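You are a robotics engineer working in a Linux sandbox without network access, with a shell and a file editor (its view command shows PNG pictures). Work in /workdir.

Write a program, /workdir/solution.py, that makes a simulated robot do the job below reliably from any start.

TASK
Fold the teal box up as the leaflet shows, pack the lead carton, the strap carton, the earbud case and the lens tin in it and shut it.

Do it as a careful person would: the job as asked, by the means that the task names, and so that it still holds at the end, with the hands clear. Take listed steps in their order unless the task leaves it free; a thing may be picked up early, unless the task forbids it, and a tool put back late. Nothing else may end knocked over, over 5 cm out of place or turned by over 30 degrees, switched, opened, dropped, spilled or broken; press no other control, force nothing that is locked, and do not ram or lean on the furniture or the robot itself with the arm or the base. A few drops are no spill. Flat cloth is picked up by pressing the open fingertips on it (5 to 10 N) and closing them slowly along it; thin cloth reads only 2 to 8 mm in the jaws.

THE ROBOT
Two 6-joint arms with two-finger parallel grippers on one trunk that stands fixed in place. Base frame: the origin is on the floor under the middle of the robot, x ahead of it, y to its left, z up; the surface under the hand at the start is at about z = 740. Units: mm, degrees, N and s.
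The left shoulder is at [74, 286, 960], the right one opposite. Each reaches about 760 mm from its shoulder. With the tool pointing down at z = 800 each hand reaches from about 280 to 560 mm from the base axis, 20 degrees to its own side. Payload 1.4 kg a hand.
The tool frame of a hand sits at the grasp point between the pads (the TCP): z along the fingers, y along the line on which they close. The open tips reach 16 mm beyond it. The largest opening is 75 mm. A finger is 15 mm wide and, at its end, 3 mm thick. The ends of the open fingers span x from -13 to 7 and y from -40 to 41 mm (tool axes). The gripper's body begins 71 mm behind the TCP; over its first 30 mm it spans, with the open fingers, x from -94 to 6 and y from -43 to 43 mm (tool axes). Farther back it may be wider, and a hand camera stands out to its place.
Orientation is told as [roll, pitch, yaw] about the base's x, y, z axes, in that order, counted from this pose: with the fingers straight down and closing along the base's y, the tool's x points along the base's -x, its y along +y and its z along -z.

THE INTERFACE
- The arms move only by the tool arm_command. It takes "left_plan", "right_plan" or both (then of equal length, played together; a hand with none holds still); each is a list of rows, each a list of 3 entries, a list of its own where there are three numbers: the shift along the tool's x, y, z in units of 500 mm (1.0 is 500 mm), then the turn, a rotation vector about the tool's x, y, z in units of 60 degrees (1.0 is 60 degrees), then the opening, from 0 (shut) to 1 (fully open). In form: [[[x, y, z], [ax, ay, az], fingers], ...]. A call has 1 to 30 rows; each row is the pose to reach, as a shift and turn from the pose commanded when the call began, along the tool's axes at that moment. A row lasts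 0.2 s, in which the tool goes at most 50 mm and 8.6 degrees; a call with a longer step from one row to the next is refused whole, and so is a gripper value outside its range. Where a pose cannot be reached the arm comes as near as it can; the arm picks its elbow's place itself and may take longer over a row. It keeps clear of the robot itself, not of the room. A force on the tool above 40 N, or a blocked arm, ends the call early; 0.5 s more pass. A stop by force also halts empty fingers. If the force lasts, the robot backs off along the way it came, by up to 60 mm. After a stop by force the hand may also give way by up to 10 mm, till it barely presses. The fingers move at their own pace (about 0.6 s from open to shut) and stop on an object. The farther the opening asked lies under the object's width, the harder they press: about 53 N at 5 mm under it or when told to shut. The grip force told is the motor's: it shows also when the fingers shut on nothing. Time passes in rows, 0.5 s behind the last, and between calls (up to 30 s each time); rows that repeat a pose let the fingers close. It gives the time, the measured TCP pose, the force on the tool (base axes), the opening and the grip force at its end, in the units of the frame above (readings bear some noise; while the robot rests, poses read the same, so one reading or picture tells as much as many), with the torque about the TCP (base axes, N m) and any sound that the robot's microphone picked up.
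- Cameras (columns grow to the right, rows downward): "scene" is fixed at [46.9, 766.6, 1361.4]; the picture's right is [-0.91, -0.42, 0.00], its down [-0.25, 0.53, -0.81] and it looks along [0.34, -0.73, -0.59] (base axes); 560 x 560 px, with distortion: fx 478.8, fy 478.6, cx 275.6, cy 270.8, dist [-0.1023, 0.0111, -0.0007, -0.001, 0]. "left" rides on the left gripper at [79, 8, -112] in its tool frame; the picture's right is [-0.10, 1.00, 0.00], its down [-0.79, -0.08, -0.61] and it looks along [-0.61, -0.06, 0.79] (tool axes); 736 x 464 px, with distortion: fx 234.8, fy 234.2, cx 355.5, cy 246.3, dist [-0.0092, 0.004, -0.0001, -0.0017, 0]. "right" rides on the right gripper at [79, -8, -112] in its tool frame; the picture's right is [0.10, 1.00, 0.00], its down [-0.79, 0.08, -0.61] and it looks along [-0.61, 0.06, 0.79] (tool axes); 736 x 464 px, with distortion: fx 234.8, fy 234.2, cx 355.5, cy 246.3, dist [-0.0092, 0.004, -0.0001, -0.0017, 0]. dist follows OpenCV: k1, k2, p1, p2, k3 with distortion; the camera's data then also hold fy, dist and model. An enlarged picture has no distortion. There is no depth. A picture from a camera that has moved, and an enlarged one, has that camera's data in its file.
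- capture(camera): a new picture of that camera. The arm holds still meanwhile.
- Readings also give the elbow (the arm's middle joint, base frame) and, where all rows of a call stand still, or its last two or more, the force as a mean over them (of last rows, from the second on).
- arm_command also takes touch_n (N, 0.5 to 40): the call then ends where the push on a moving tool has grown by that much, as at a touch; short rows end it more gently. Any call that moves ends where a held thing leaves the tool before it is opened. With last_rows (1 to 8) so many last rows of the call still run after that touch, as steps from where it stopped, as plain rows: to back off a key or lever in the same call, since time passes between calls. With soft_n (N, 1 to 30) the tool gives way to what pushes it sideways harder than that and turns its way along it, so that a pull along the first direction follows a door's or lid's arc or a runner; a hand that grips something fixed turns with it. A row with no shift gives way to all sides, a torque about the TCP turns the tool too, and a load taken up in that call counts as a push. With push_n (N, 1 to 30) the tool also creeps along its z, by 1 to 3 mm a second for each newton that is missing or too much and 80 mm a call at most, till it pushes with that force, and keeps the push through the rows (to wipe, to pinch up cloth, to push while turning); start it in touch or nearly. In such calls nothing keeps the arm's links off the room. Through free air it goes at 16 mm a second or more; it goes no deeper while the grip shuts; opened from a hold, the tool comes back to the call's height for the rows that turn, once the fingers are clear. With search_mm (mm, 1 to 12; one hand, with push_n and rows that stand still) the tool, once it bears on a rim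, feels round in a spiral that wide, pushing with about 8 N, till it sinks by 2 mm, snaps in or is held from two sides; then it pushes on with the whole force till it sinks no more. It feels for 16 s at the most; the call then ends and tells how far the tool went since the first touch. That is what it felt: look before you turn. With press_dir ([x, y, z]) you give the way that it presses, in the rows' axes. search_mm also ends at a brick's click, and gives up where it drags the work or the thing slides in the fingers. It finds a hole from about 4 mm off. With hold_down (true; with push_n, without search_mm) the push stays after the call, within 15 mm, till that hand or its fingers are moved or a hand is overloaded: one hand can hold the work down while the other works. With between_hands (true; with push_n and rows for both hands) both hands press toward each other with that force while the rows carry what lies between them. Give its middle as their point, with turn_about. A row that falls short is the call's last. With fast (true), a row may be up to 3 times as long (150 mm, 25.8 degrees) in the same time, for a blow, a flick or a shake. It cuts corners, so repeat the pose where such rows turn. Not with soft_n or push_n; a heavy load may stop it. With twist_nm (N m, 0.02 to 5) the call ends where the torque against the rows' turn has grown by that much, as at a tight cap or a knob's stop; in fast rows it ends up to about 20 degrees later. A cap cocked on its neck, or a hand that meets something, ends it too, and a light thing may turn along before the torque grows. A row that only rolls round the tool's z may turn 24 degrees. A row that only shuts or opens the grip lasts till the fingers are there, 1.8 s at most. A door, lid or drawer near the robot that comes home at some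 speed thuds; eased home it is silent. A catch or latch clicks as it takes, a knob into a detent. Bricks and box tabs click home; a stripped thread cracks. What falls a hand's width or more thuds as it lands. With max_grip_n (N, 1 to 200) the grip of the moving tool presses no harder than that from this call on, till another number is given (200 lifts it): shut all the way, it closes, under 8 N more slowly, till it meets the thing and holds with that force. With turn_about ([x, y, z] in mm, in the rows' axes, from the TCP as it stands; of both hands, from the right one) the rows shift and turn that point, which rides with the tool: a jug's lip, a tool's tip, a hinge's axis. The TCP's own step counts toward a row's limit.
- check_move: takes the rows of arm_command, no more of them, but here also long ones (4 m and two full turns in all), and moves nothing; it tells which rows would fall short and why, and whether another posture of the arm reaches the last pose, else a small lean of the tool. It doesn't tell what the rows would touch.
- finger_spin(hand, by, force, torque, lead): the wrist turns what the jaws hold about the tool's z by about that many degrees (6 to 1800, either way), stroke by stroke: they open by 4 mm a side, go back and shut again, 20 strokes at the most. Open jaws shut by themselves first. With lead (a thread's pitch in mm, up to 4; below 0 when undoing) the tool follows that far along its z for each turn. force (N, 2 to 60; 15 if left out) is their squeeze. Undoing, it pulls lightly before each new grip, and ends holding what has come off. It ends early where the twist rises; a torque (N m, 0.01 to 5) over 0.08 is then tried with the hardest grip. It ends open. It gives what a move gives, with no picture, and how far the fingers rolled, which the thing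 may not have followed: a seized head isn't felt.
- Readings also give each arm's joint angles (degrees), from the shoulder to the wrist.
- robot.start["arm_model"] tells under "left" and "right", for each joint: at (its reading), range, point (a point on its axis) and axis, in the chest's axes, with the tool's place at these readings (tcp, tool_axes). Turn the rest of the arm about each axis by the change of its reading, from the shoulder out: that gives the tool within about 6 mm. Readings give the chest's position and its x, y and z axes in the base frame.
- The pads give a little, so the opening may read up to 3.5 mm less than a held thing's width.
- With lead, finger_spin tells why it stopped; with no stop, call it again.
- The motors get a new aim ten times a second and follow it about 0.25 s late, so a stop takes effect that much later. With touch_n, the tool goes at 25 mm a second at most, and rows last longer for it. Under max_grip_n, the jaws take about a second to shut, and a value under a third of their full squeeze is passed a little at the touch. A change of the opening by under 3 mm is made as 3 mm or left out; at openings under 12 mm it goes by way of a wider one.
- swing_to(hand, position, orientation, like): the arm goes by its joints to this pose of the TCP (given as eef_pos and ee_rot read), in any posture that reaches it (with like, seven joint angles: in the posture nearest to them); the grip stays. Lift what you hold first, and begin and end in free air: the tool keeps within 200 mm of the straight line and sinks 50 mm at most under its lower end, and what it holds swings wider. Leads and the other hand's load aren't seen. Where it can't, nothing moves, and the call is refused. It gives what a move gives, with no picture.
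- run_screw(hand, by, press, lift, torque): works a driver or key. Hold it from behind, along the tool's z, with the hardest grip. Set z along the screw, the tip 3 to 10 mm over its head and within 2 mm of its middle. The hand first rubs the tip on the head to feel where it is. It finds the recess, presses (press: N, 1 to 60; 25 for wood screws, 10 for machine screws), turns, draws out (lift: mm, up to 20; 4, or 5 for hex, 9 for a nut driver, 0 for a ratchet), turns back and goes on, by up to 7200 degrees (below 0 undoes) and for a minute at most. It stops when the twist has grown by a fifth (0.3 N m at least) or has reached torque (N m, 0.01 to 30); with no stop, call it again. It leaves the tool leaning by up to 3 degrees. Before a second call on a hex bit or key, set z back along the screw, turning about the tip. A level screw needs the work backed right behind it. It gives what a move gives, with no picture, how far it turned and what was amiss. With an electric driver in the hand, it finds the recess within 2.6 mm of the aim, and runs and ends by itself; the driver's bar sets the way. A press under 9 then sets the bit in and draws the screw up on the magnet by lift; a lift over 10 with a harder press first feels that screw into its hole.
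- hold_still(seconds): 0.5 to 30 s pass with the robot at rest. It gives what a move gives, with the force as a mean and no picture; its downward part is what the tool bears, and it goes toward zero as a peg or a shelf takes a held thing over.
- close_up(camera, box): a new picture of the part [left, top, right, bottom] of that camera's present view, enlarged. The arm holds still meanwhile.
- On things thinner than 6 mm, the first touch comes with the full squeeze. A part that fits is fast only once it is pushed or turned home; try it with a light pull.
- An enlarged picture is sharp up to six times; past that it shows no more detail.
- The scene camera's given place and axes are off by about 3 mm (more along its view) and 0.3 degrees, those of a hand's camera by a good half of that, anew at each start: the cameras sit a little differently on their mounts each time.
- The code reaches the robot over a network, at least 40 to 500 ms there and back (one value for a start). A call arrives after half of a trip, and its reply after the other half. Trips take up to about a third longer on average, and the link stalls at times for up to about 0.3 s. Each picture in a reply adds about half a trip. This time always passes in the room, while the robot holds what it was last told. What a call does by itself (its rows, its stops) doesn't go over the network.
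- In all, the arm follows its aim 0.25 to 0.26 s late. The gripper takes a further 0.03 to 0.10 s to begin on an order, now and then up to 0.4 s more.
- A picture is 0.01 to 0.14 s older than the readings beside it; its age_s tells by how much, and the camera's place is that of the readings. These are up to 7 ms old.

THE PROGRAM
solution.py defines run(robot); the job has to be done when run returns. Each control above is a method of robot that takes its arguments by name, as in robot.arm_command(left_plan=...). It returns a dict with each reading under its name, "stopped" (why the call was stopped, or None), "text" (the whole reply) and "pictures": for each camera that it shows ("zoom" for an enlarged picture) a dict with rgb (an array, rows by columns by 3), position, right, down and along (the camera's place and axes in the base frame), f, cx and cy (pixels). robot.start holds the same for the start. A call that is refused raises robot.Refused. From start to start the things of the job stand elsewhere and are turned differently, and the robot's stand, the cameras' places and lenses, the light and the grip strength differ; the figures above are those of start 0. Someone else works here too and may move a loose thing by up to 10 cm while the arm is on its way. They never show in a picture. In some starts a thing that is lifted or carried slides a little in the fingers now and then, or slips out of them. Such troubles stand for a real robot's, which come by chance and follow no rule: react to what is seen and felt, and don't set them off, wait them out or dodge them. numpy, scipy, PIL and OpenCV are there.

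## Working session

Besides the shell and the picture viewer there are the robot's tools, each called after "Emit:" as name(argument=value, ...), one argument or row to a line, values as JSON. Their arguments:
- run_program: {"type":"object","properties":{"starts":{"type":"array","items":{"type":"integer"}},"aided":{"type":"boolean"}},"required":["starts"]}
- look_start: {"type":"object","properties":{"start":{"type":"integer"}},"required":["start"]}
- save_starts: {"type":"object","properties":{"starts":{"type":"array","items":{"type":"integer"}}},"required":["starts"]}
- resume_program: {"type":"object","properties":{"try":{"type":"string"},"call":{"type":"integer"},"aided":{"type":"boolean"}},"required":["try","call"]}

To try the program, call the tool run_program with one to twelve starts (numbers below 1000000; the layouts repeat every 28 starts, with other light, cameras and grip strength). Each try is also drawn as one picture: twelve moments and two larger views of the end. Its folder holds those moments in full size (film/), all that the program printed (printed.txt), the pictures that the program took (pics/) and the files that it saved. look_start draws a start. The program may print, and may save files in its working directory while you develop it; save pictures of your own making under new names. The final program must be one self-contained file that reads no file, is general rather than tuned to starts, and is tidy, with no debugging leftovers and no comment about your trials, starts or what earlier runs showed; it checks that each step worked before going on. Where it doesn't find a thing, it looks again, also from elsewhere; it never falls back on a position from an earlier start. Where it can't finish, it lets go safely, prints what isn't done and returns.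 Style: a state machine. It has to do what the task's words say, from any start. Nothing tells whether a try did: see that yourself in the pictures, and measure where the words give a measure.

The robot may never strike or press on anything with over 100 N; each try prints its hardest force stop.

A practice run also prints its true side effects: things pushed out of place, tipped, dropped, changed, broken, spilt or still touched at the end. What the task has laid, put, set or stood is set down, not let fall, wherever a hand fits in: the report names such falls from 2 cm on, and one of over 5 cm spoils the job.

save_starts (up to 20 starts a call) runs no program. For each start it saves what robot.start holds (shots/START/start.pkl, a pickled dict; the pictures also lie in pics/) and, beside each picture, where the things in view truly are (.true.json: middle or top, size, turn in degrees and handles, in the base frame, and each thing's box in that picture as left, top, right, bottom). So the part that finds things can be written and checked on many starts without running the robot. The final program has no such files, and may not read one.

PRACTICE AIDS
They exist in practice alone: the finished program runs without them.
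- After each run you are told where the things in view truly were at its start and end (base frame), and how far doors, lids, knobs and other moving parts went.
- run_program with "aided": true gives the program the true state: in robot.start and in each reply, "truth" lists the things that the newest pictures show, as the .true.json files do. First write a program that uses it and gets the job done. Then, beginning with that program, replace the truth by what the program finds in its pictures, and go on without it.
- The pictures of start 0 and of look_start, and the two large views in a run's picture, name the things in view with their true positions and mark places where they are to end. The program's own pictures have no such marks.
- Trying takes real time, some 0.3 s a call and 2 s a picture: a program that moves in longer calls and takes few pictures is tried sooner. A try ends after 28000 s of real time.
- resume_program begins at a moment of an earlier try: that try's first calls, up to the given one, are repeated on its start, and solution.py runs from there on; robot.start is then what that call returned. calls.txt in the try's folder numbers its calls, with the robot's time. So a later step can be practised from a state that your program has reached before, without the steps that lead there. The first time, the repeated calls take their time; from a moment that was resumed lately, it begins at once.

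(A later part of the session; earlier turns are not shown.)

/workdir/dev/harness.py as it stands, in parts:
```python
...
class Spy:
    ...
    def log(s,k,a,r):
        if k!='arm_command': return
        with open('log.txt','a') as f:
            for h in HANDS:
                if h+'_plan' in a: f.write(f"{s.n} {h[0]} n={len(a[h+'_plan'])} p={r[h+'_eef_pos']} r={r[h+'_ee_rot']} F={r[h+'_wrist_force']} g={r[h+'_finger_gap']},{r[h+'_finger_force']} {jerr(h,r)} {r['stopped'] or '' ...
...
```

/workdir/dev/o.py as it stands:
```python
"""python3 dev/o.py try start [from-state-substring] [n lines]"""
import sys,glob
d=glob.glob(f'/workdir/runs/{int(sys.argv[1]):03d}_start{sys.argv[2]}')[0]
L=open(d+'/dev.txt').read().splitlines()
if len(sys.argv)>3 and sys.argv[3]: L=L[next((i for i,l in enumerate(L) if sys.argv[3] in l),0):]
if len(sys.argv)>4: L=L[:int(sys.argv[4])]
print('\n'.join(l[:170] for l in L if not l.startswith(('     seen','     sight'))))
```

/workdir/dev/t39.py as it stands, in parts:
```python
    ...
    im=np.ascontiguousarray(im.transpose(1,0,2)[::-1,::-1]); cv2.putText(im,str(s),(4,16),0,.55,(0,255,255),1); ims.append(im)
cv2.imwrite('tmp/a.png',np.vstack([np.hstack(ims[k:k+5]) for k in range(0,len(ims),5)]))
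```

Emit:
run_program(
  starts=[26,0,1],
  aided=true,
)

```text
start 26: the program ran to its end; ended at 1351 s after 711 calls; force stops 3, the hardest at 40 N; side effects: none; picture: runs/103_start26/film.png
truly, at the start (base frame, mm): teal box middle [451.0, 101.0, 741.0], turned 1.0 degrees; lead carton middle [348.0, -240.0, 750.0], turned 31.0 degrees; teal box inside top [451.0, 102.0, 743.0], turned 1.0 degrees; strap carton middle [307.0, -84.0, 748.0], turned 18.0 degrees; earbud case middle [502.0, -375.0, 750.0], turned 60.0 degrees; lens tin middle [497.0, -198.0, 749.0], turned 52.0 degrees; teal box left front ear middle [331.0, -5.0, 741.0], turned to -0.0 degrees (shut 90.0, open 0.0); teal box left side middle [328.0, 98.0, 741.0], turned to 0.0 degrees (shut 90.0, open 0.0); teal box front wall middle [454.0, -3.0, 741.0], turned to -0.0 degrees (shut 90.0, open 0.0); teal box left back ear middle [326.0, 200.0, 741.0], turned to 0.0 degrees (shut 90.0, open 0.0); teal box wall top middle [455.0, -32.0, 741.0], turned to -0.0 degrees (shut 90.0, open 0.0); teal box inner wall middle [455.0, -62.0, 741.0], turned to -0.0 degrees (shut 90.0, open 0.0); teal box back wall middle [449.0, 204.0, 741.0], turned to -0.0 degrees (shut 90.0, open 0.0); yellow lead middle [337.0, -535.0, 742.0]; small yellow plug middle [457.0, -511.0, 744.0], turned -90.0 degrees; teal box left lid wing middle [334.0, 302.0, 741.0], turned to 0.0 degrees (shut 90.0, open 0.0)
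truly, at the end (base frame, mm): teal box middle [429.0, -62.0, 741.0], turned 3.0 degrees
truly, parts that move: teal box left front ear turns from 90 (shut) to 0 (open) degrees: -0 at the start, -43 to 149.2 on the way, 89.6 at the end; teal box left side turns from 90 (shut) to 0 (open) degrees: 0 at the start, 0 to 152.6 on the way, 90 at the end; teal box front wall turns from 90 (shut) to 0 (open) degrees: -0 at the start, -12.1 to 90.6 on the way, 89.5 at the end; teal box left back ear turns from 90 (shut) to 0 (open) degrees: 0 at the start, -43.3 to 149 on the way, 89.4 at the end; teal box wall top turns from 90 (shut) to 0 (open) degrees: -0 at the start, -0.1 to 90 on the way, 82 at the end; teal box inner wall turns from 90 (shut) to 0 (open) degrees: -0 at the start, -0 to 127.9 on the way, 97.1 at the end; teal box back wall turns from 90 (shut) to 0 (open) degrees: -0 at the start, -1.4 to 90.5 on the way, 86.2 at the end; teal box left lid wing turns from 90 (shut) to 0 (open) degrees: 0 at the start, 0 to 150.6 on the way, 88.2 at the end
Trouble in 'fold the near side wall': a move ended early: stopped in row 3 (left hand): the force on the tool passed its limit at 40 N (the readings a
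Trouble in 'fold the far side wall': a move ended early: stopped in row 3 (left hand): the force on the tool passed its limit at 40 N (the readings ar
Trouble in 'turn the back ears in': the left hand has not got the card between its pads.
Trouble in 'fold the near wing': the left hand cannot reach the place.
Trouble in 'shut the lid': the lid does not come to the right height.
Trouble in 'shut the lid': the right hand cannot reach the place.
Trouble in 'shut the lid': the right hand cannot reach the place.
Trouble in 'shut the lid': the right hand cannot reach the place.
Trouble in 'shut the lid': the right hand cannot reach the place.
Not done: shut the lid.

start 0: the program ran to its end; ended at 1364 s after 624 calls; force stops 1, the hardest at 40 N; side effects: none; picture: runs/103_start0/film.png
truly, at the start (base frame, mm): teal box middle [411.0, 96.0, 741.0], turned 8.0 degrees; lead carton middle [417.0, -174.0, 750.0], turned 153.0 degrees; teal box inside top [411.0, 98.0, 743.0], turned 8.0 degrees; strap carton middle [302.0, -185.0, 748.0], turned 4.0 degrees; earbud case middle [382.0, -249.0, 750.0], turned 7.0 degrees; lens tin middle [555.0, -209.0, 749.0], turned -145.0 degrees; teal box left side middle [289.0, 79.0, 741.0], turned to 0.0 degrees (shut 90.0, open 0.0); teal box left front ear middle [303.0, -22.0, 741.0], turned to -0.0 degrees (shut 90.0, open 0.0); teal box left back ear middle [275.0, 181.0, 741.0], turned to 0.0 degrees (shut 90.0, open 0.0); teal box front wall middle [425.0, -6.0, 741.0], turned to -0.0 degrees (shut 90.0, open 0.0); teal box wall top middle [429.0, -36.0, 741.0], turned to -0.0 degrees (shut 90.0, open 0.0); teal box back wall middle [397.0, 199.0, 741.0], turned to -0.0 degrees (shut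 90.0, open 0.0); teal box inner wall middle [434.0, -65.0, 741.0], turned to -0.0 degrees (shut 90.0, open 0.0); teal box left lid wing middle [271.0, 283.0, 741.0], turned to 0.0 degrees (shut 90.0, open 0.0); teal box lid middle [383.0, 296.0, 741.0], turned to 0.0 degrees (shut 90.0, open 0.0); teal box right side middle [533.0, 113.0, 741.0], turned to 0.0 degrees (shut 90.0, open 0.0)
truly, at the end (base frame, mm): teal box middle [370.0, 54.0, 742.0], turned -16.0 degrees; lead carton middle [291.0, -258.0, 750.0], turned 177.0 degrees; teal box inside top [371.0, 55.0, 743.0], turned -16.0 degrees; strap carton middle [286.0, -323.0, 748.0], turned -2.0 degrees; earbud case middle [382.0, -249.0, 750.0], turned 7.0 degrees; lens tin middle [555.0, -209.0, 749.0], turned -145.0 degrees
truly, parts that move: teal box left side turns from 90 (shut) to 0 (open) degrees: 0 at the start, 0 to 145 on the way, 79.7 at the end; teal box left front ear turns from 90 (shut) to 0 (open) degrees: -0 at the start, -20.4 to 149.4 on the way, 84 at the end; teal box left back ear turns from 90 (shut) to 0 (open) degrees: 0 at the start, -20.6 to 149.2 on the way, 86.7 at the end; teal box front wall turns from 90 (shut) to 0 (open) degrees: -0 at the start, -4.8 to 90.6 on the way, 11.9 at the end; teal box wall top turns from 90 (shut) to 0 (open) degrees: -0 at the start, -0.8 to 40.1 on the way, 8.3 at the end; teal box back wall turns from 90 (shut) to 0 (open) degrees: -0 at the start, -2 to 2.2 on the way, -0 at the end; teal box inner wall turns from 90 (shut) to 0 (open) degrees: -0 at the start, -1.5 to 128.8 on the way, 59.6 at the end; teal box left lid wing turns from 90 (shut) to 0 (open) degrees: 0 at the start, 0 to 0.2 on the way, 0.2 at the end
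Trouble in 'turn the back ears in': the left hand does not see the box as expected.
Trouble in 'fold the front wall': a move ended early: right hand out of reach, approached as far as the arm can: row 2 (row 2: the arm would meet the 
Trouble in 'fold the front wall': the right hand does not see the box as expected.
Trouble in 'fold the front wall': a move ended early: right hand out of reach, approached as far as the arm can: row 2 (row 2: the arm would meet the 
Trouble in 'lock the front wall': a move ended early: stopped in row 1 (right hand): the force on the tool passed its limit at 40 N (the readings are 
Trouble in 'lock the front wall': the right hand does not see the box as expected.
Trouble in 'lock the front wall': a move ended early: stopped in row 7 (right hand): the held thing left the tool; the commanded pose is now the measu
Trouble in 'lock the front wall': the front wall's tabs have not clicked home.
Trouble in 'lock the front wall': the front wall's tabs have not clicked home.
Not done: lock the front wall, crease the back wall, raise the back wall, fold the near wing, fold the far wing, fold the flap, pack the things, shut

start 1: the program ran to its end; ended at 1154 s after 582 calls; force stops 3, the hardest at 40 N; side effects: none; picture: runs/103_start1/film.png
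truly, at the start (base frame, mm): teal box middle [479.0, 168.0, 742.0], turned 34.0 degrees; lead carton middle [446.0, -254.0, 750.0], turned -37.0 degrees; teal box inside top [478.0, 170.0, 743.0], turned 34.0 degrees; strap carton middle [332.0, -99.0, 748.0], turned 152.0 degrees; earbud case middle [475.0, -332.0, 750.0], turned 178.0 degrees; lens tin middle [476.0, -134.0, 749.0], turned 157.0 degrees; teal box left back ear middle [319.0, 185.0, 742.0], turned to -0.0 degrees (shut 90.0, open 0.0); teal box left side middle [376.0, 100.0, 742.0], turned to -0.0 degrees (shut 90.0, open 0.0); teal box left lid wing middle [271.0, 275.0, 741.0], turned to 0.0 degrees (shut 90.0, open 0.0); teal box left front ear middle [434.0, 15.0, 742.0], turned to -0.0 degrees (shut 90.0, open 0.0); teal box back wall middle [421.0, 254.0, 742.0], turned to -0.1 degrees (shut 90.0, open 0.0); teal box lid middle [366.0, 335.0, 741.0], turned to 0.1 degrees (shut 90.0, open 0.0); teal box front wall middle [536.0, 82.0, 742.0], turned to 0.0 degrees (shut 90.0, open 0.0); teal box wall top middle [553.0, 58.0, 742.0], turned to -0.0 degrees (shut 90.0, open 0.0); teal box inner wall middle [569.0, 33.0, 742.0], turned to 0.0 degrees (shut 90.0, open 0.0); yellow lead middle [387.0, -485.0, 742.0]
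truly, at the end (base frame, mm): teal box middle [384.0, 46.0, 742.0], turned -14.0 degrees; lead carton middle [446.0, -254.0, 750.0], turned -37.0 degrees; teal box inside top [384.0, 48.0, 743.0], turned -14.0 degrees; strap carton middle [290.0, -236.0, 748.0], turned -180.0 degrees; earbud case middle [475.0, -332.0, 750.0], turned 178.0 degrees; lens tin middle [288.0, -174.0, 749.0], turned -136.0 degrees
truly, parts that move: teal box left back ear turns from 90 (shut) to 0 (open) degrees: -0 at the start, -34.2 to 148.7 on the way, 86.3 at the end; teal box left side turns from 90 (shut) to 0 (open) degrees: -0 at the start, -0 to 150 on the way, 79.8 at the end; teal box left lid wing turns from 90 (shut) to 0 (open) degrees: 0 at the start, 0 to 0.1 on the way, 0.1 at the end; teal box left front ear turns from 90 (shut) to 0 (open) degrees: -0 at the start, -33.8 to 149.1 on the way, 79.4 at the end; teal box back wall turns from 90 (shut) to 0 (open) degrees: -0.1 at the start, -4.4 to 2.4 on the way, -0 at the end; teal box lid turns from 90 (shut) to 0 (open) degrees: 0.1 at the start, -0.2 to 3.3 on the way, 0 at the end; teal box front wall turns from 90 (shut) to 0 (open) degrees: 0 at the start, -8.5 to 90.6 on the way, 12.5 at the end; teal box wall top turns from 90 (shut) to 0 (open) degrees: -0 at the start, -0.2 to 70.5 on the way, 36.3 at the end
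Trouble in 'turn the front ears in': the right hand has not got the card between its pads.
Trouble in 'fold the front wall': a move ended early: stopped in row 5 (right hand): the force on the tool passed its limit at 40 N (the readings are 
Trouble in 'fold the front wall': a move ended early: stopped in row 5 (right hand): the force on the tool passed its limit at 40 N (the readings are 
Trouble in 'fold the front wall': a move ended early: right hand out of reach, approached as far as the arm can: row 11 (row 11: the arm would meet th
Trouble in 'fold the front wall': a move ended early: right hand out of reach, approached as far as the arm can: row 30 (row 30: the arm would meet th
Trouble in 'lock the front wall': a move ended early: stopped in row 14 (right hand): the held thing left the tool; the commanded pose is now the meas
Trouble in 'lock the front wall': the front wall's tabs have not clicked home.
Trouble in 'lock the front wall': a move ended early: stopped in row 15 (right hand): the held thing left the tool; the commanded pose is now the meas
Trouble in 'lock the front wall': the right hand does not see the box as expected.
Trouble in 'lock the front wall': a move ended early: stopped in row 1 (right hand): the force on the tool passed its limit at 40 N (the readings are 
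Not done: lock the front wall, crease the back wall, raise the back wall, fold the near wing, fold the far wing, fold the flap, pack the things, shut
```

```bash
cd /workdir; python3 dev/o.py 103 26
```

```text
== find the box [0] t=0
[3] S 1.00 [443 113] 2 err [-7. 12.] 1  | off 
     edge 191
== fold the near side wall [3] t=5
[5] S 1.00 [443 113] 2 err [-7. 12.] 1  | off 
     picked 35.0 26.9
[37] S 1.00 [415 100] 1 err [-7. 12.] 0  | off 
[49] S 1.00 [400  92] 0 err [-7. 12.] 0  | off 
Trouble in 'fold the near side wall': a move ended early: stopped in row 3 (left hand): the force on the tool passed its limit at 40 N (the readings are from after the st
[65] S 1.00 [400  91] 0 err [-7. 12.] 0 LS=-0 LFE=1 LBE=2 | off 
== fold the near side wall [65] t=103
[67] S 1.00 [400  91] 0 err [-7. 12.] 0  | off 
     squeeze 36 0 5.9 7.7 [-2.8  0.  24.4]
     rolled -2.9 16.3 [-2.8  0.9 25.2]
[85] l 210 0.99 LS=14 | true LS=14
     side 135 15 0
     taken 11.2 2.0 57.1 [-1.7  1.9  1. ]
[103] l 202 0.90 LS=92 LFE=-2 LBE=-20 | true LS=89 LFE=-22 LBE=-22
== fold the far side wall [103] t=188
[107] S 0.89 [381 154] 30 err [-10.  14.] 0  | off 
Trouble in 'fold the far side wall': a move ended early: stopped in row 3 (left hand): the force on the tool passed its limit at 40 N (the readings are from after the sto
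[123] S 0.88 [381 152] 30 err [-9. 13.] 0 RS=0 RFE=1 RBE=2 | off 
== fold the far side wall [123] t=218
[125] S 0.91 [381 154] 30 err [-10.  14.] 0  | off 
     squeeze 36 0 14.6 9.6 [ 3.  -0.1 23.1]
     rolled -2.7 11.7 [ 5.1  0.8 18.4]
[143] l 200 0.84 RS=16 | true RS=15
     side 135 15 16
     taken 12.2 2.0 56.8 [4.9 0.9 3.7]
[159] l 126 0.71 RS=86 RFE=-6 RBE=0 | true RS=84 RFE=-0 RBE=0
== turn the front ears in [159] t=301
[163] S 0.95 [373 149] 29 err [-10.  16.] 0  | off 
[178] S 0.67 [366  53] -15 err [-7. 12.] 0  | off 
     left front ear -2.0 89.2
[197] r 199 0.83 LFE=54 | true LFE=51
     left front ear 54.0 150.0
[210] r 232 0.86 LFE=98 | true LFE=88
     right front ear -6.0 150.0
[224] r 145 0.90 RFE=80 | true RFE=80
== turn the back ears in [224] t=438
[229] S 0.77 [360  59] -18 err [-7. 14.] 0  | off 
     left back ear -20.0 150.0
[251] l 260 0.87 LBE=93 | true LBE=87
Trouble in 'turn the back ears in': the left hand has not got the card between its pads.
[267] S 0.77 [363  56] -19 err [-6. 13.] 0 LBE=94 RBE=-5 | off 
== turn the back ears in [267] t=521
[269] S 0.76 [363  56] -19 err [-6. 13.] 0  | off 
[273] r 145 0.53  | true LS=90 LFE=88 LBE=87 RS=75 RFE=80 [370  44 742] -19.0 
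[280] l 94 0.51  | true LFE=88 RS=75 RFE=80 [370  44 742] -19.0 
     right back ear 10.4 150.0
[290] l 164 0.82 RBE=91 | true RBE=89
== fold the front wall [290] t=566
[295] S 0.84 [368  58] -20 err [-7. 13.] 0  | off 
[310] S 0.86 [370  64] -14 err [-8. 14.] 0  | off 
     squeeze 36 12 10.4 10.1 [-1.1 -1.1 22.8]
     rolled -5.3 12.8 [-4.4 -2.2 20.4]
[327] r 175 0.78 inner=8 | true inner=14
     front 110 16
     taken 8.2 3.8 57.4 [-0.8 -4.1  3.2]
[349] r 133 0.59 front=39 inner=28 | true front=44 inner=35
== lock the front wall [349] t=689
     pinched 18.2
     press [-74.7 -81.2  27.2] [ 4.3 -0.9 31.1] 13.8 0
     press [-73.7 -85.1  18.7] [ 0.4 -0.8 32.4] 13.0 0
     press [-73.5 -86.   15. ] [-1.3  0.5 30.6] 13.5 2
     press [-73.5 -86.   15. ] [-1.3  0.5 30.6] 13.5 2
     press [-73.5 -86.   15. ] [-1.3  0.5 30.6] 13.5 2
== crease the back wall [365] t=729
[370] S 0.80 [369  62] -14 err [-7. 13.] 0  | off 
[382] l 206 0.79 back=29 lid=1 | true back=31 lid=-1
== raise the back wall [382] t=770
[396] l 66 0.61 back=31 | true 
[402] l 101 0.90 back=46 | true 
== fold the near wing [403] t=821
Trouble in 'fold the near wing': the left hand cannot reach the place.
[416] S 1.00 [492 -43] 25 err [-4.  1.] -1 back=42 lid=9 LW=1 | off 
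== fold the near wing [416] t=842
[427] l 137 0.85 back=40 lid=9 | true 
     left wing 31.4 152.0
[437] l 120 0.71 LW=90 | true 
== fold the far wing [437] t=889
[442] l 108 0.91 back=40 lid=9 | true 
     right wing 0.0 152.0
[453] l 149 0.54 RW=69 | true front=90 top=84 inner=96 flap=-10 LS=90 LFE=90 RS=89 RW=87 RFE=90 RBE=89 [444 -32 741] 33.0 
[458] l 145 0.60 back=36 lid=12 | true 
     right wing 69.0 152.0
[468] l 149 0.57 RW=70 | true RW=87
[473] l 155 0.62 back=33 lid=13 | true 
     right wing 69.7 152.0
[483] l 134 0.54 RW=114 | true front=90 top=84 inner=97 flap=-10 LS=90 LFE=90 RS=89 RW=87 RFE=90 RBE=88 [442 -32 741] 33.0 
== fold the flap [483] t=992
[488] l 150 0.65 back=30 lid=14 | true 
[503] S 0.99 [421 -41] 1 err [-2. -3.] 0 back=37 flap=56 | off 
== pack the things [503] t=1037
[505] S 1.00 [421 -40] 1 err [-2. -2.] 0  | off 
     picked 44.8 27.2
     picked 34.8 28.6
     picked 37.5 28.8
[590] r 98 0.55  | true front=90 top=82 inner=97 back=33 LS=90 LFE=90 LBE=88 RS=89 RFE=90 RBE=88 [424 -39 741] 1.0 
     picked 44.5 25.5
[617] r 94 0.53  | true front=90 top=82 inner=97 back=32 LS=90 LFE=90 LBE=88 RS=89 RFE=90 RBE=84 [425 -39 741] 1.0 
== shut the lid [618] t=1216
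[622] S 0.88 [421 -39] 1 err [-3. -1.] 0  | off 
[625] l 119 0.90 back=35 | true back=32
[637] r 167 0.86 lid=54 flap=53 | true lid=50 flap=53
[639] r 158 0.81 lid=57 flap=56 | true lid=55 flap=53
[641] r 119 0.81 lid=66 flap=58 | true lid=63 flap=53
[647] r 103 0.90 lid=85 flap=44 | true lid=82 flap=56
[649] r 77 0.66 lid=77 flap=48 | true lid=75 flap=56
[651] r 101 0.78 lid=67 flap=61 | true lid=67 flap=56
[657] r 94 0.95 lid=77 flap=93 | true lid=79 flap=93
[659] r 66 0.94 lid=77 flap=60 | true lid=79 flap=93
[661] r 78 0.95 lid=77 flap=60 | true lid=79 flap=93
[663] r 70 0.93 lid=77 flap=60 | true lid=79 flap=93
[665] r 87 0.92 lid=77 flap=60 | true lid=79 flap=93
Trouble in 'shut the lid': the lid does not come to the right height.
[677] S 0.46 [426 -64] -177 err [-2. -2.] 180 back=73 lid=66 flap=70 | off 
== shut the lid [677] t=1317
[679] S 0.46 [426 -64] -177 err [-2. -2.] 180  | off 
Trouble in 'shut the lid': the right hand cannot reach the place.
[686] S 0.41 [426 -63] -177 err [-2. -2.] 180 back=71 lid=68 flap=10 | off 
== shut the lid [686] t=1325
[688] S 0.50 [425 -57] -177 err [-4.  4.] -180  | off 
Trouble in 'shut the lid': the right hand cannot reach the place.
[695] S 0.42 [426 -63] -177 err [-2. -2.] 180 back=69 lid=70 flap=10 | off 
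== shut the lid [695] t=1334
[697] S 0.50 [425 -58] -177 err [-4.  4.] -180  | off 
Trouble in 'shut the lid': the right hand cannot reach the place.
[704] S 0.42 [426 -63] -177 err [-2. -2.] 180 back=69 lid=69 flap=10 | off 
== shut the lid [704] t=1342
[706] S 0.48 [424 -57] -177 err [-4.  5.] -180  | off 
Trouble in 'shut the lid': the right hand cannot reach the place.
Not done: shut the lid.
== end [711] t=1351
```

```bash
cd /workdir && python3 dev/o.py 103 0 "" 62; echo; python3 dev/o.py 103 1 "" 62
```

```text
== find the box [0] t=0
[3] S 0.96 [411 100] 8 err [0. 4.] 0  | off 
     edge 250
== fold the near side wall [3] t=5
[5] S 0.96 [411 100] 8 err [0. 4.] 0  | off 
     picked 44.9 30.5
[37] S 0.95 [417 101] 8 err [0. 4.] 0  | off 
     squeeze 36 0 14.3 9.2 [-1.8  0.2 21.8]
     rolled -6.9 0.0 [-3.2  2.7 17.9]
[54] l 205 0.98 LS=14 | true LS=12
     side 135 15 8
     taken 10.6 2.0 53.0 [-0.7  1.8 -0.7]
[73] l 214 0.87 LS=88 LFE=-14 LBE=-10 | true LS=86 LFE=-9 LBE=-10
== fold the far side wall [73] t=154
[77] S 0.88 [416 147] 30 err [0. 4.] 0  | off 
[92] S 0.89 [386 161] 30 err [-0.  4.] 0  | off 
     squeeze 36 0 9.2 10.3 [ 3.  -0.8 22.1]
     rolled -2.5 10.6 [ 2.5  0.8 18.1]
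[109] l 228 0.90 RS=16 | true RS=14
     side 135 15 8
     taken 12.4 2.0 53.6 [ 5.8 -0.8  2.6]
[125] l 196 0.78 RS=88 RFE=-2 RBE=-3 | true RS=85 RFE=-7 RBE=-7
== turn the front ears in [125] t=273
[129] S 0.73 [384 162] 29 err [-1.  5.] 0  | off 
[144] S 0.78 [373  60] -15 err [5. 1.] 0  | off 
     left front ear -14.0 95.3
[163] r 185 0.81 LFE=63 | true LFE=55
     left front ear 63.3 150.0
[176] r 208 0.82 LFE=91 | true LFE=88
     right front ear -2.0 150.0
[190] r 114 0.59 RFE=84 | true RFE=77
== turn the back ears in [190] t=423
[195] S 0.74 [362  73] -21 err [2. 4.] 0  | off 
[199] l 48 0.32  | true LS=86 LFE=88 LBE=-9 RS=79 RFE=77 [360  70 742] -21.0 
Trouble in 'turn the back ears in': the left hand does not see the box as expected.
[209] S 0.76 [362  73] -21 err [2. 4.] 0 LBE=-11 RBE=-9 | off 
== turn the back ears in [209] t=459
[211] S 0.76 [362  73] -21 err [2. 4.] 0  | off 
[226] S 0.77 [372  61] -15 err [1. 4.] 0  | off 
     left back ear -10.9 150.0
[246] l 275 0.80 LBE=94 | true LBE=87
     right back ear -8.6 150.0
[260] l 190 0.83 RBE=88 | true RBE=86
== fold the front wall [260] t=575
[265] S 0.91 [376  61] -16 err [1. 5.] 0  | off 
Trouble in 'fold the front wall': a move ended early: right hand out of reach, approached as far as the arm can: row 2 (row 2: the arm would meet the robot's body; short 
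[286] S 0.91 [363  44] -18 err [2. 4.] 0 front=-1 inner=3 | off 
== fold the front wall [286] t=621
[288] S 0.91 [363  44] -18 err [2. 4.] 0  | off 
     picked 34.7 30.4

== find the box [0] t=0
[3] S 0.96 [472 167] 34 err [-6. -0.] 0  | off 
     edge 244
== fold the near side wall [3] t=4
[5] S 0.97 [472 167] 34 err [-6. -0.] 0  | off 
     picked 34.8 30.2
     picked 44.4 30.6
[56] S 0.94 [427 169] 32 err [-6. -0.] 0  | off 
[68] S 0.94 [413 170] 32 err [-5.  0.] 0  | off 
     squeeze 36 0 14.3 9.1 [-0.8  0.6 24.2]
     rolled -3.1 6.8 [-3.3  2.2 22.4]
[85] l 175 0.91 LS=14 | true LS=14
     side 135 15 8
     taken 11.0 2.2 51.5 [ 0.2 -1.7 -1.7]
[101] l 193 0.90 LS=91 LFE=7 LBE=-17 | true LS=89 LFE=-17 LBE=-17
== fold the far side wall [101] t=185
[105] S 0.93 [419 170] 33 err [-6.  1.] 0  | off 
[120] S 0.88 [384 164] 31 err [-5.  1.] 0  | off 
     squeeze 36 0 14.0 10.7 [ 3.1 -0.5 22.2]
     rolled -1.9 4.6 [ 3.1  0.5 16.4]
[137] l 164 0.83 RS=15 | true RS=14
     side 135 15 8
     taken 12.1 2.2 51.9 [6.  0.1 3.1]
[153] l 131 0.59 RS=88 RFE=-8 RBE=-6 | true RS=87 RFE=-10 RBE=-10
== turn the front ears in [153] t=294
[157] S 0.82 [373 162] 30 err [-6.  2.] 0  | off 
[172] S 0.81 [369  58] -15 err [-5.  1.] 0  | off 
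Trouble in 'turn the front ears in': the right hand has not got the card between its pads.
[197] S 0.85 [369  58] -15 err [-5.  1.] 0 LFE=-17 RFE=-11 | off 
== turn the front ears in [197] t=370
[199] S 0.86 [369  58] -15 err [-5.  1.] 0  | off 
     left front ear -17.2 94.3
[219] r 174 0.88 LFE=53 | true LFE=54
     left front ear 53.3 150.0
[232] r 214 0.78 LFE=100 | true LFE=88
     right front ear -10.6 150.0
[246] r 158 0.83 RFE=85 | true RFE=85
== turn the back ears in [246] t=478
[251] S 0.83 [369  58] -15 err [-5.  1.] 0  | off 
     left back ear -17.3 150.0
[273] l 281 0.88 LBE=94 | true LBE=87
[277] l 106 0.55  | true LFE=88 RS=88 RFE=85 RBE=-10 [379  57 742] -16.0 
     right back ear 9.2 150.0
[287] l 173 0.88 RBE=91 | true RBE=89
== fold the front wall [287] t=567
[292] S 0.90 [377  58] -17 err [-4.  1.] 0  | off 
     squeeze 36 12 9.5 9.8 [-0.6 -2.4 24.9]
     rolled -5.3 12.3 [-2.3 -2.5 24.9]
[310] r 184 0.68 inner=12 | true inner=14
     front 110 24
```

```bash
cd /workdir && python3 dev/o.py 103 0 "fold the front wall [286]" 40; echo; python3 dev/o.py 103 1 "front 110 24" 36; cat > dev/l.sh <<'EOF'
# l.sh try start from to
awk -v a=$3 -v b=$4 '$1>=a && $1<=b' runs/$1_start$2/log.txt | sed 's/, /,/g; s/ e=\[[^]]*\]//; s/(the readings.*//' | cut -c1-170
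EOF
sh dev/l.sh 103 26 50 56; sh dev/l.sh 103 26 109 115;  sh dev/l.sh 103 26 29 35
```

```text
== fold the front wall [286] t=621
[288] S 0.91 [363  44] -18 err [2. 4.] 0  | off 
     picked 34.7 30.4
[322] S 0.92 [372  59] -15 err [1. 5.] 0  | off 
[325] r 110 0.46  | true LS=87 LFE=88 LBE=87 RS=86 RFE=77 RBE=85 [371  55 741] -15.0 
Trouble in 'fold the front wall': the right hand does not see the box as expected.
[335] S 0.92 [372  59] -15 err [1. 5.] 0 front=-2 inner=4 | off 
== fold the front wall [335] t=711
[337] S 0.92 [372  59] -15 err [1. 5.] 0  | off 
Trouble in 'fold the front wall': a move ended early: right hand out of reach, approached as far as the arm can: row 2 (row 2: the arm would meet the robot's body; short 
[358] S 0.91 [361  46] -17 err [1. 4.] 0 front=-1 inner=3 | off 
== fold the front wall [358] t=750
[360] S 0.91 [361  46] -17 err [1. 4.] 0  | off 
[375] S 0.92 [371  57] -16 err [1. 5.] 0  | off 
     squeeze 36 6 12.2 8.4 [ 0.6  0.1 21.4]
     rolled -8.8 0.1 [-7.7 -5.4 19.9]
[392] r 160 0.73 inner=-3 | true inner=-2
     squeeze 36 6 10.4 10.1 [ 0.9  0.6 21.3]
     rolled -9.7 0.0 [-8.9 -4.9 21.7]
[410] r 160 0.75 inner=-2 | true inner=-0
     squeeze 36 6 10.7 7.5 [-0.1 -0.4 22.4]
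     rolled -10.2 0.2 [-8.4 -4.7 21.1]
[428] r 163 0.77 inner=0 | true inner=2
     squeeze 36 6 11.8 6.8 [ 0.9 -0.4 21.1]
     rolled -5.6 12.6 [-1.4 -2.5 20.2]
[446] r 163 0.77 inner=16 | true inner=15
     front 110 16
     taken 14.6 2.0 53.0 [-0.9 -2.4  3.4]
[467] r 128 0.53 front=45 inner=29 | true front=41 top=8 inner=32 LFE=88 LBE=87 RBE=85 [372  50 741] -15.0 
== lock the front wall [467] t=1009
     pinched 17.5
     press [-74.6 -71.8  34.5] [11.  -2.2 32.9] 10.1 0
Trouble in 'lock the front wall': a move ended early: stopped in row 1 (right hand): the force on the tool passed its limit at 40 N (the readings are from after the stop)
[490] S 0.83 [373  54] -15 err [2. 4.] 1 front=95 inner=27 | off 

     front 110 24
Trouble in 'fold the front wall': a move ended early: stopped in row 5 (right hand): the force on the tool passed its limit at 40 N (the readings are from after the stop)
[335] S 0.90 [376  54] -17 err [-5.  1.] 0 front=1 inner=11 | off 
== fold the front wall [335] t=661
[337] S 0.89 [376  54] -17 err [-5.  1.] 0  | off 
     front 110 24
Trouble in 'fold the front wall': a move ended early: stopped in row 5 (right hand): the force on the tool passed its limit at 40 N (the readings are from after the stop)
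[361] S 0.90 [376  54] -17 err [-5.  1.] 0 front=3 inner=8 | off 
== fold the front wall [361] t=705
[363] S 0.90 [376  54] -17 err [-6.  1.] 0  | off 
     squeeze 36 12 5.8 9.2 [-0.3 -2.  23.7]
     rolled -8.6 12.2 [-0.7 -0.9 24. ]
[381] r 172 0.67 inner=18 | true inner=26
     front 110 24
Trouble in 'fold the front wall': a move ended early: right hand out of reach, approached as far as the arm can: row 11 (row 11: the arm would meet the robot's body; shor
[406] S 0.89 [375  49] -17 err [-5.  1.] 0 front=1 inner=14 | off 
== fold the front wall [406] t=792
[408] S 0.90 [375  49] -17 err [-5.  1.] 0  | off 
     front 110 16
     taken 16.4 1.9 51.7 [-3.3 -4.2 10.9]
Trouble in 'fold the front wall': a move ended early: right hand out of reach, approached as far as the arm can: row 30 (row 30: the arm would meet the other arm; short b
[432] S 0.92 [373  52] -17 err [-5.  1.] 0 front=39 inner=30 | off 
== fold the front wall [432] t=846
== lock the front wall [432] t=846
[434] S 0.92 [373  52] -17 err [-5.  1.] 0  | off 
     pinched 8.5
Trouble in 'lock the front wall': a move ended early: stopped in row 14 (right hand): the held thing left the tool; the commanded pose is now the measured one.
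[463] S 0.74 [377  47] -15 err [-6.  1.] -1 front=91 inner=31 | off 
== lock the front wall [463] t=910
[465] S 0.69 [377  48] -15 err [-6.  1.] -1  | off 
     pinched 2.2
50 l n=21 p=[279.2,117.3,874.5] r=[2.6,0.5,-89.5] F=[1.1,0.8,1.1] g=75.0,0.0 q=[ 47  13 115  51  92 -42]  
51 l n=3 p=[277.5,119.5,818.4] r=[2.3,1.0,-90.1] F=[1.1,-0.2,1.2] g=75.0,0.1 q=[ 47  19 121  38  92 -43]  
53 l n=3 p=[280.6,109.0,765.3] r=[0.9,0.7,-89.8] F=[-1.5,1.7,1.5] g=75.0,0.0 q=[ 47  30 121  29  91 -42]  
54 l n=2 p=[290.2,103.2,766.8] r=[2.7,-0.5,-89.3] F=[-0.3,-1.2,-1.9] g=75.0,0.0 q=[ 47  30 121  28  92 -42]  
55 l n=3 p=[286.7,106.8,758.3] r=[2.1,0.3,-89.4] F=[-1.1,-0.8,2.5] g=75.0,0.0 q=[ 47  31 121  27  92 -42] stopped in row 3 (left hand): the force on the tool passed its l
56 r n=4 p=[368.4,-189.8,1385.1] r=[-179.3,-82.9,-161.0] F=[0.4,0.6,3.2] g=67.0,0.0 q=[ 20 -22  75  29  90   0]  
109 l n=18 p=[472.7,233.0,872.9] r=[-3.3,-0.3,-59.9] F=[-4.7,-0.1,-0.9] g=74.5,0.1 q=[ 13  45  66  71  88 -47]  
110 l n=3 p=[469.8,234.0,817.5] r=[-3.5,-0.1,-60.4] F=[0.8,-1.8,0.6] g=74.5,0.2 q=[ 13  48  74  60  88 -48]  
112 l n=3 p=[479.9,223.2,766.4] r=[-5.0,0.0,-59.9] F=[-5.0,1.7,0.0] g=74.5,0.0 q=[ 13  56  71  57  87 -47]  
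113 l n=2 p=[486.9,220.3,770.4] r=[-4.2,-1.0,-59.8] F=[-4.6,1.7,0.5] g=74.5,0.0 q=[ 13  56  69  56  86 -46]  
114 l n=3 p=[481.7,221.1,758.6] r=[-4.9,-0.2,-59.7] F=[-0.5,-1.3,2.9] g=74.5,0.0 q=[ 14  58  70  56  86 -46] stopped in row 3 (left hand): the force on the tool passed it
115 r n=4 p=[381.1,-182.0,1376.0] r=[-179.2,-85.1,-160.6] F=[1.0,0.0,-0.3] g=75.0,0.0 q=[ 20 -19  74  30  90   0]  
29 l n=5 p=[441.0,129.9,769.2] r=[-1.2,-13.6,-25.7] F=[-3.5,2.6,0.9] g=0.0,43.8 q=[24 42 97 28 88 -2]  
30 l n=3 p=[442.1,127.4,759.6] r=[-1.2,-13.8,-25.7] F=[-0.3,-0.1,0.8] g=0.0,44.2 q=[24 43 97 26 88 -2]  
31 l n=2 p=[441.4,127.9,757.7] r=[-1.2,-13.7,-25.8] F=[-1.2,0.8,10.8] g=0.0,44.0 q=[24 44 97 26 88 -2]  
32 l n=1 p=[441.5,127.9,757.7] r=[-1.2,-13.7,-25.8] F=[-0.1,1.5,10.0] g=0.0,43.8 q=[24 44 97 26 88 -2]  
33 l n=10 p=[390.1,103.5,759.1] r=[-0.3,-14.3,-25.9] F=[1.0,0.1,0.5] g=0.0,44.1 q=[ 31  37 108  20  91   4]  
34 l n=6 p=[397.0,101.6,878.5] r=[-0.4,-15.4,-26.0] F=[-0.9,-0.6,-0.7] g=0.0,43.6 q=[30 24 97 43 91  4]  
35 l n=16 p=[370.0,185.1,1383.4] r=[178.2,-83.7,161.0] F=[-1.0,-0.2,-1.6] g=0.0,44.3 q=[ 20 -21  74  30  89   0]  
```

```bash
cd /workdir && cat > dev/fits.py <<'EOF'
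import sys,glob,cv2,numpy as np
ims=[]
for a in sys.argv[1:]:
    t,s,n=a.split(':'); im=cv2.imread(f'runs/{int(t):03d}_start{s}/fit_{int(n):03d}.jpg'); H=330
    im=cv2.resize(im,(int(im.shape[1]*H/im.shape[0]),H),interpolation=cv2.INTER_AREA); cv2.putText(im,a,(4,16),0,.55,(0,255,255),2); ims.append(im)
rows=[[]]
for im in ims:
    if sum(i.shape[1] for i in rows[-1])+im.shape[1]>1600: rows.append([])
    rows[-1].append(im)
rows=[np.hstack(r) for r in rows]; W=max(r.shape[1] for r in rows)
cv2.imwrite('tmp/a.png',np.vstack([np.pad(r,((0,0),(0,W-r.shape[1]),(0,0))) for r in rows]))
EOF
python3 dev/fits.py 103:26:453 103:26:483 103:0:199 103:0:325 103:26:657 103:1:101; awk '$1>=51 && $1<=55' runs/103_start26/log.txt | sed 's/.*q=/q=/' | cut -c1-80;  sh dev/l.sh 103 26 252 259
```

```text
q=[ 47  19 121  38  92 -43] e=[ 0.3  0.1 -0.   1.2  0.2 -0.2]  
q=[ 47  30 121  29  91 -42] e=[ 0.3  0.2  0.2  0.5 -0.4  0.1]  
q=[ 47  30 121  28  92 -42] e=[-0.   0.1 -0.5 -0.9  0.1  0.3]  
q=[ 47  31 121  27  92 -42] e=[-0.   0.  -0.4  0.1  0.1  0.3] stopped in row 3 (
252 l n=3 p=[342.2,138.1,877.6] r=[-0.4,2.0,-15.9] F=[0.6,-0.1,-1.8] g=30.0,0.1 q=[28 26 96 60 89 12]  
253 l n=10 p=[469.2,137.6,875.5] r=[-4.9,-7.6,-77.0] F=[-5.8,1.2,-0.1] g=36.0,0.0 q=[ 23  47  62  71  81 -54]  
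254 l n=3 p=[481.7,132.5,831.0] r=[-5.4,-7.7,-78.3] F=[-4.7,1.0,-0.1] g=36.0,0.0 q=[ 23  53  61  66  81 -56]  
256 l n=3 p=[479.2,126.8,788.0] r=[-5.5,-9.0,-77.0] F=[0.1,1.0,1.4] g=36.0,0.0 q=[ 23  55  67  57  80 -54]  
257 l n=2 p=[480.7,124.3,786.3] r=[-5.2,-9.2,-77.0] F=[-5.0,2.7,1.1] g=36.0,0.0 q=[ 23  55  67  57  80 -54]  
258 l n=3 p=[481.5,123.5,786.4] r=[-5.1,-9.5,-77.0] F=[-3.9,1.4,1.3] g=0.0,43.2 q=[ 23  55  67  56  79 -54]  
259 r n=5 p=[319.4,-128.8,814.2] r=[0.2,-24.2,71.3] F=[-1.7,0.7,-1.3] g=0.0,42.9 q=[ 30  12 132  17  74 -39]  
```

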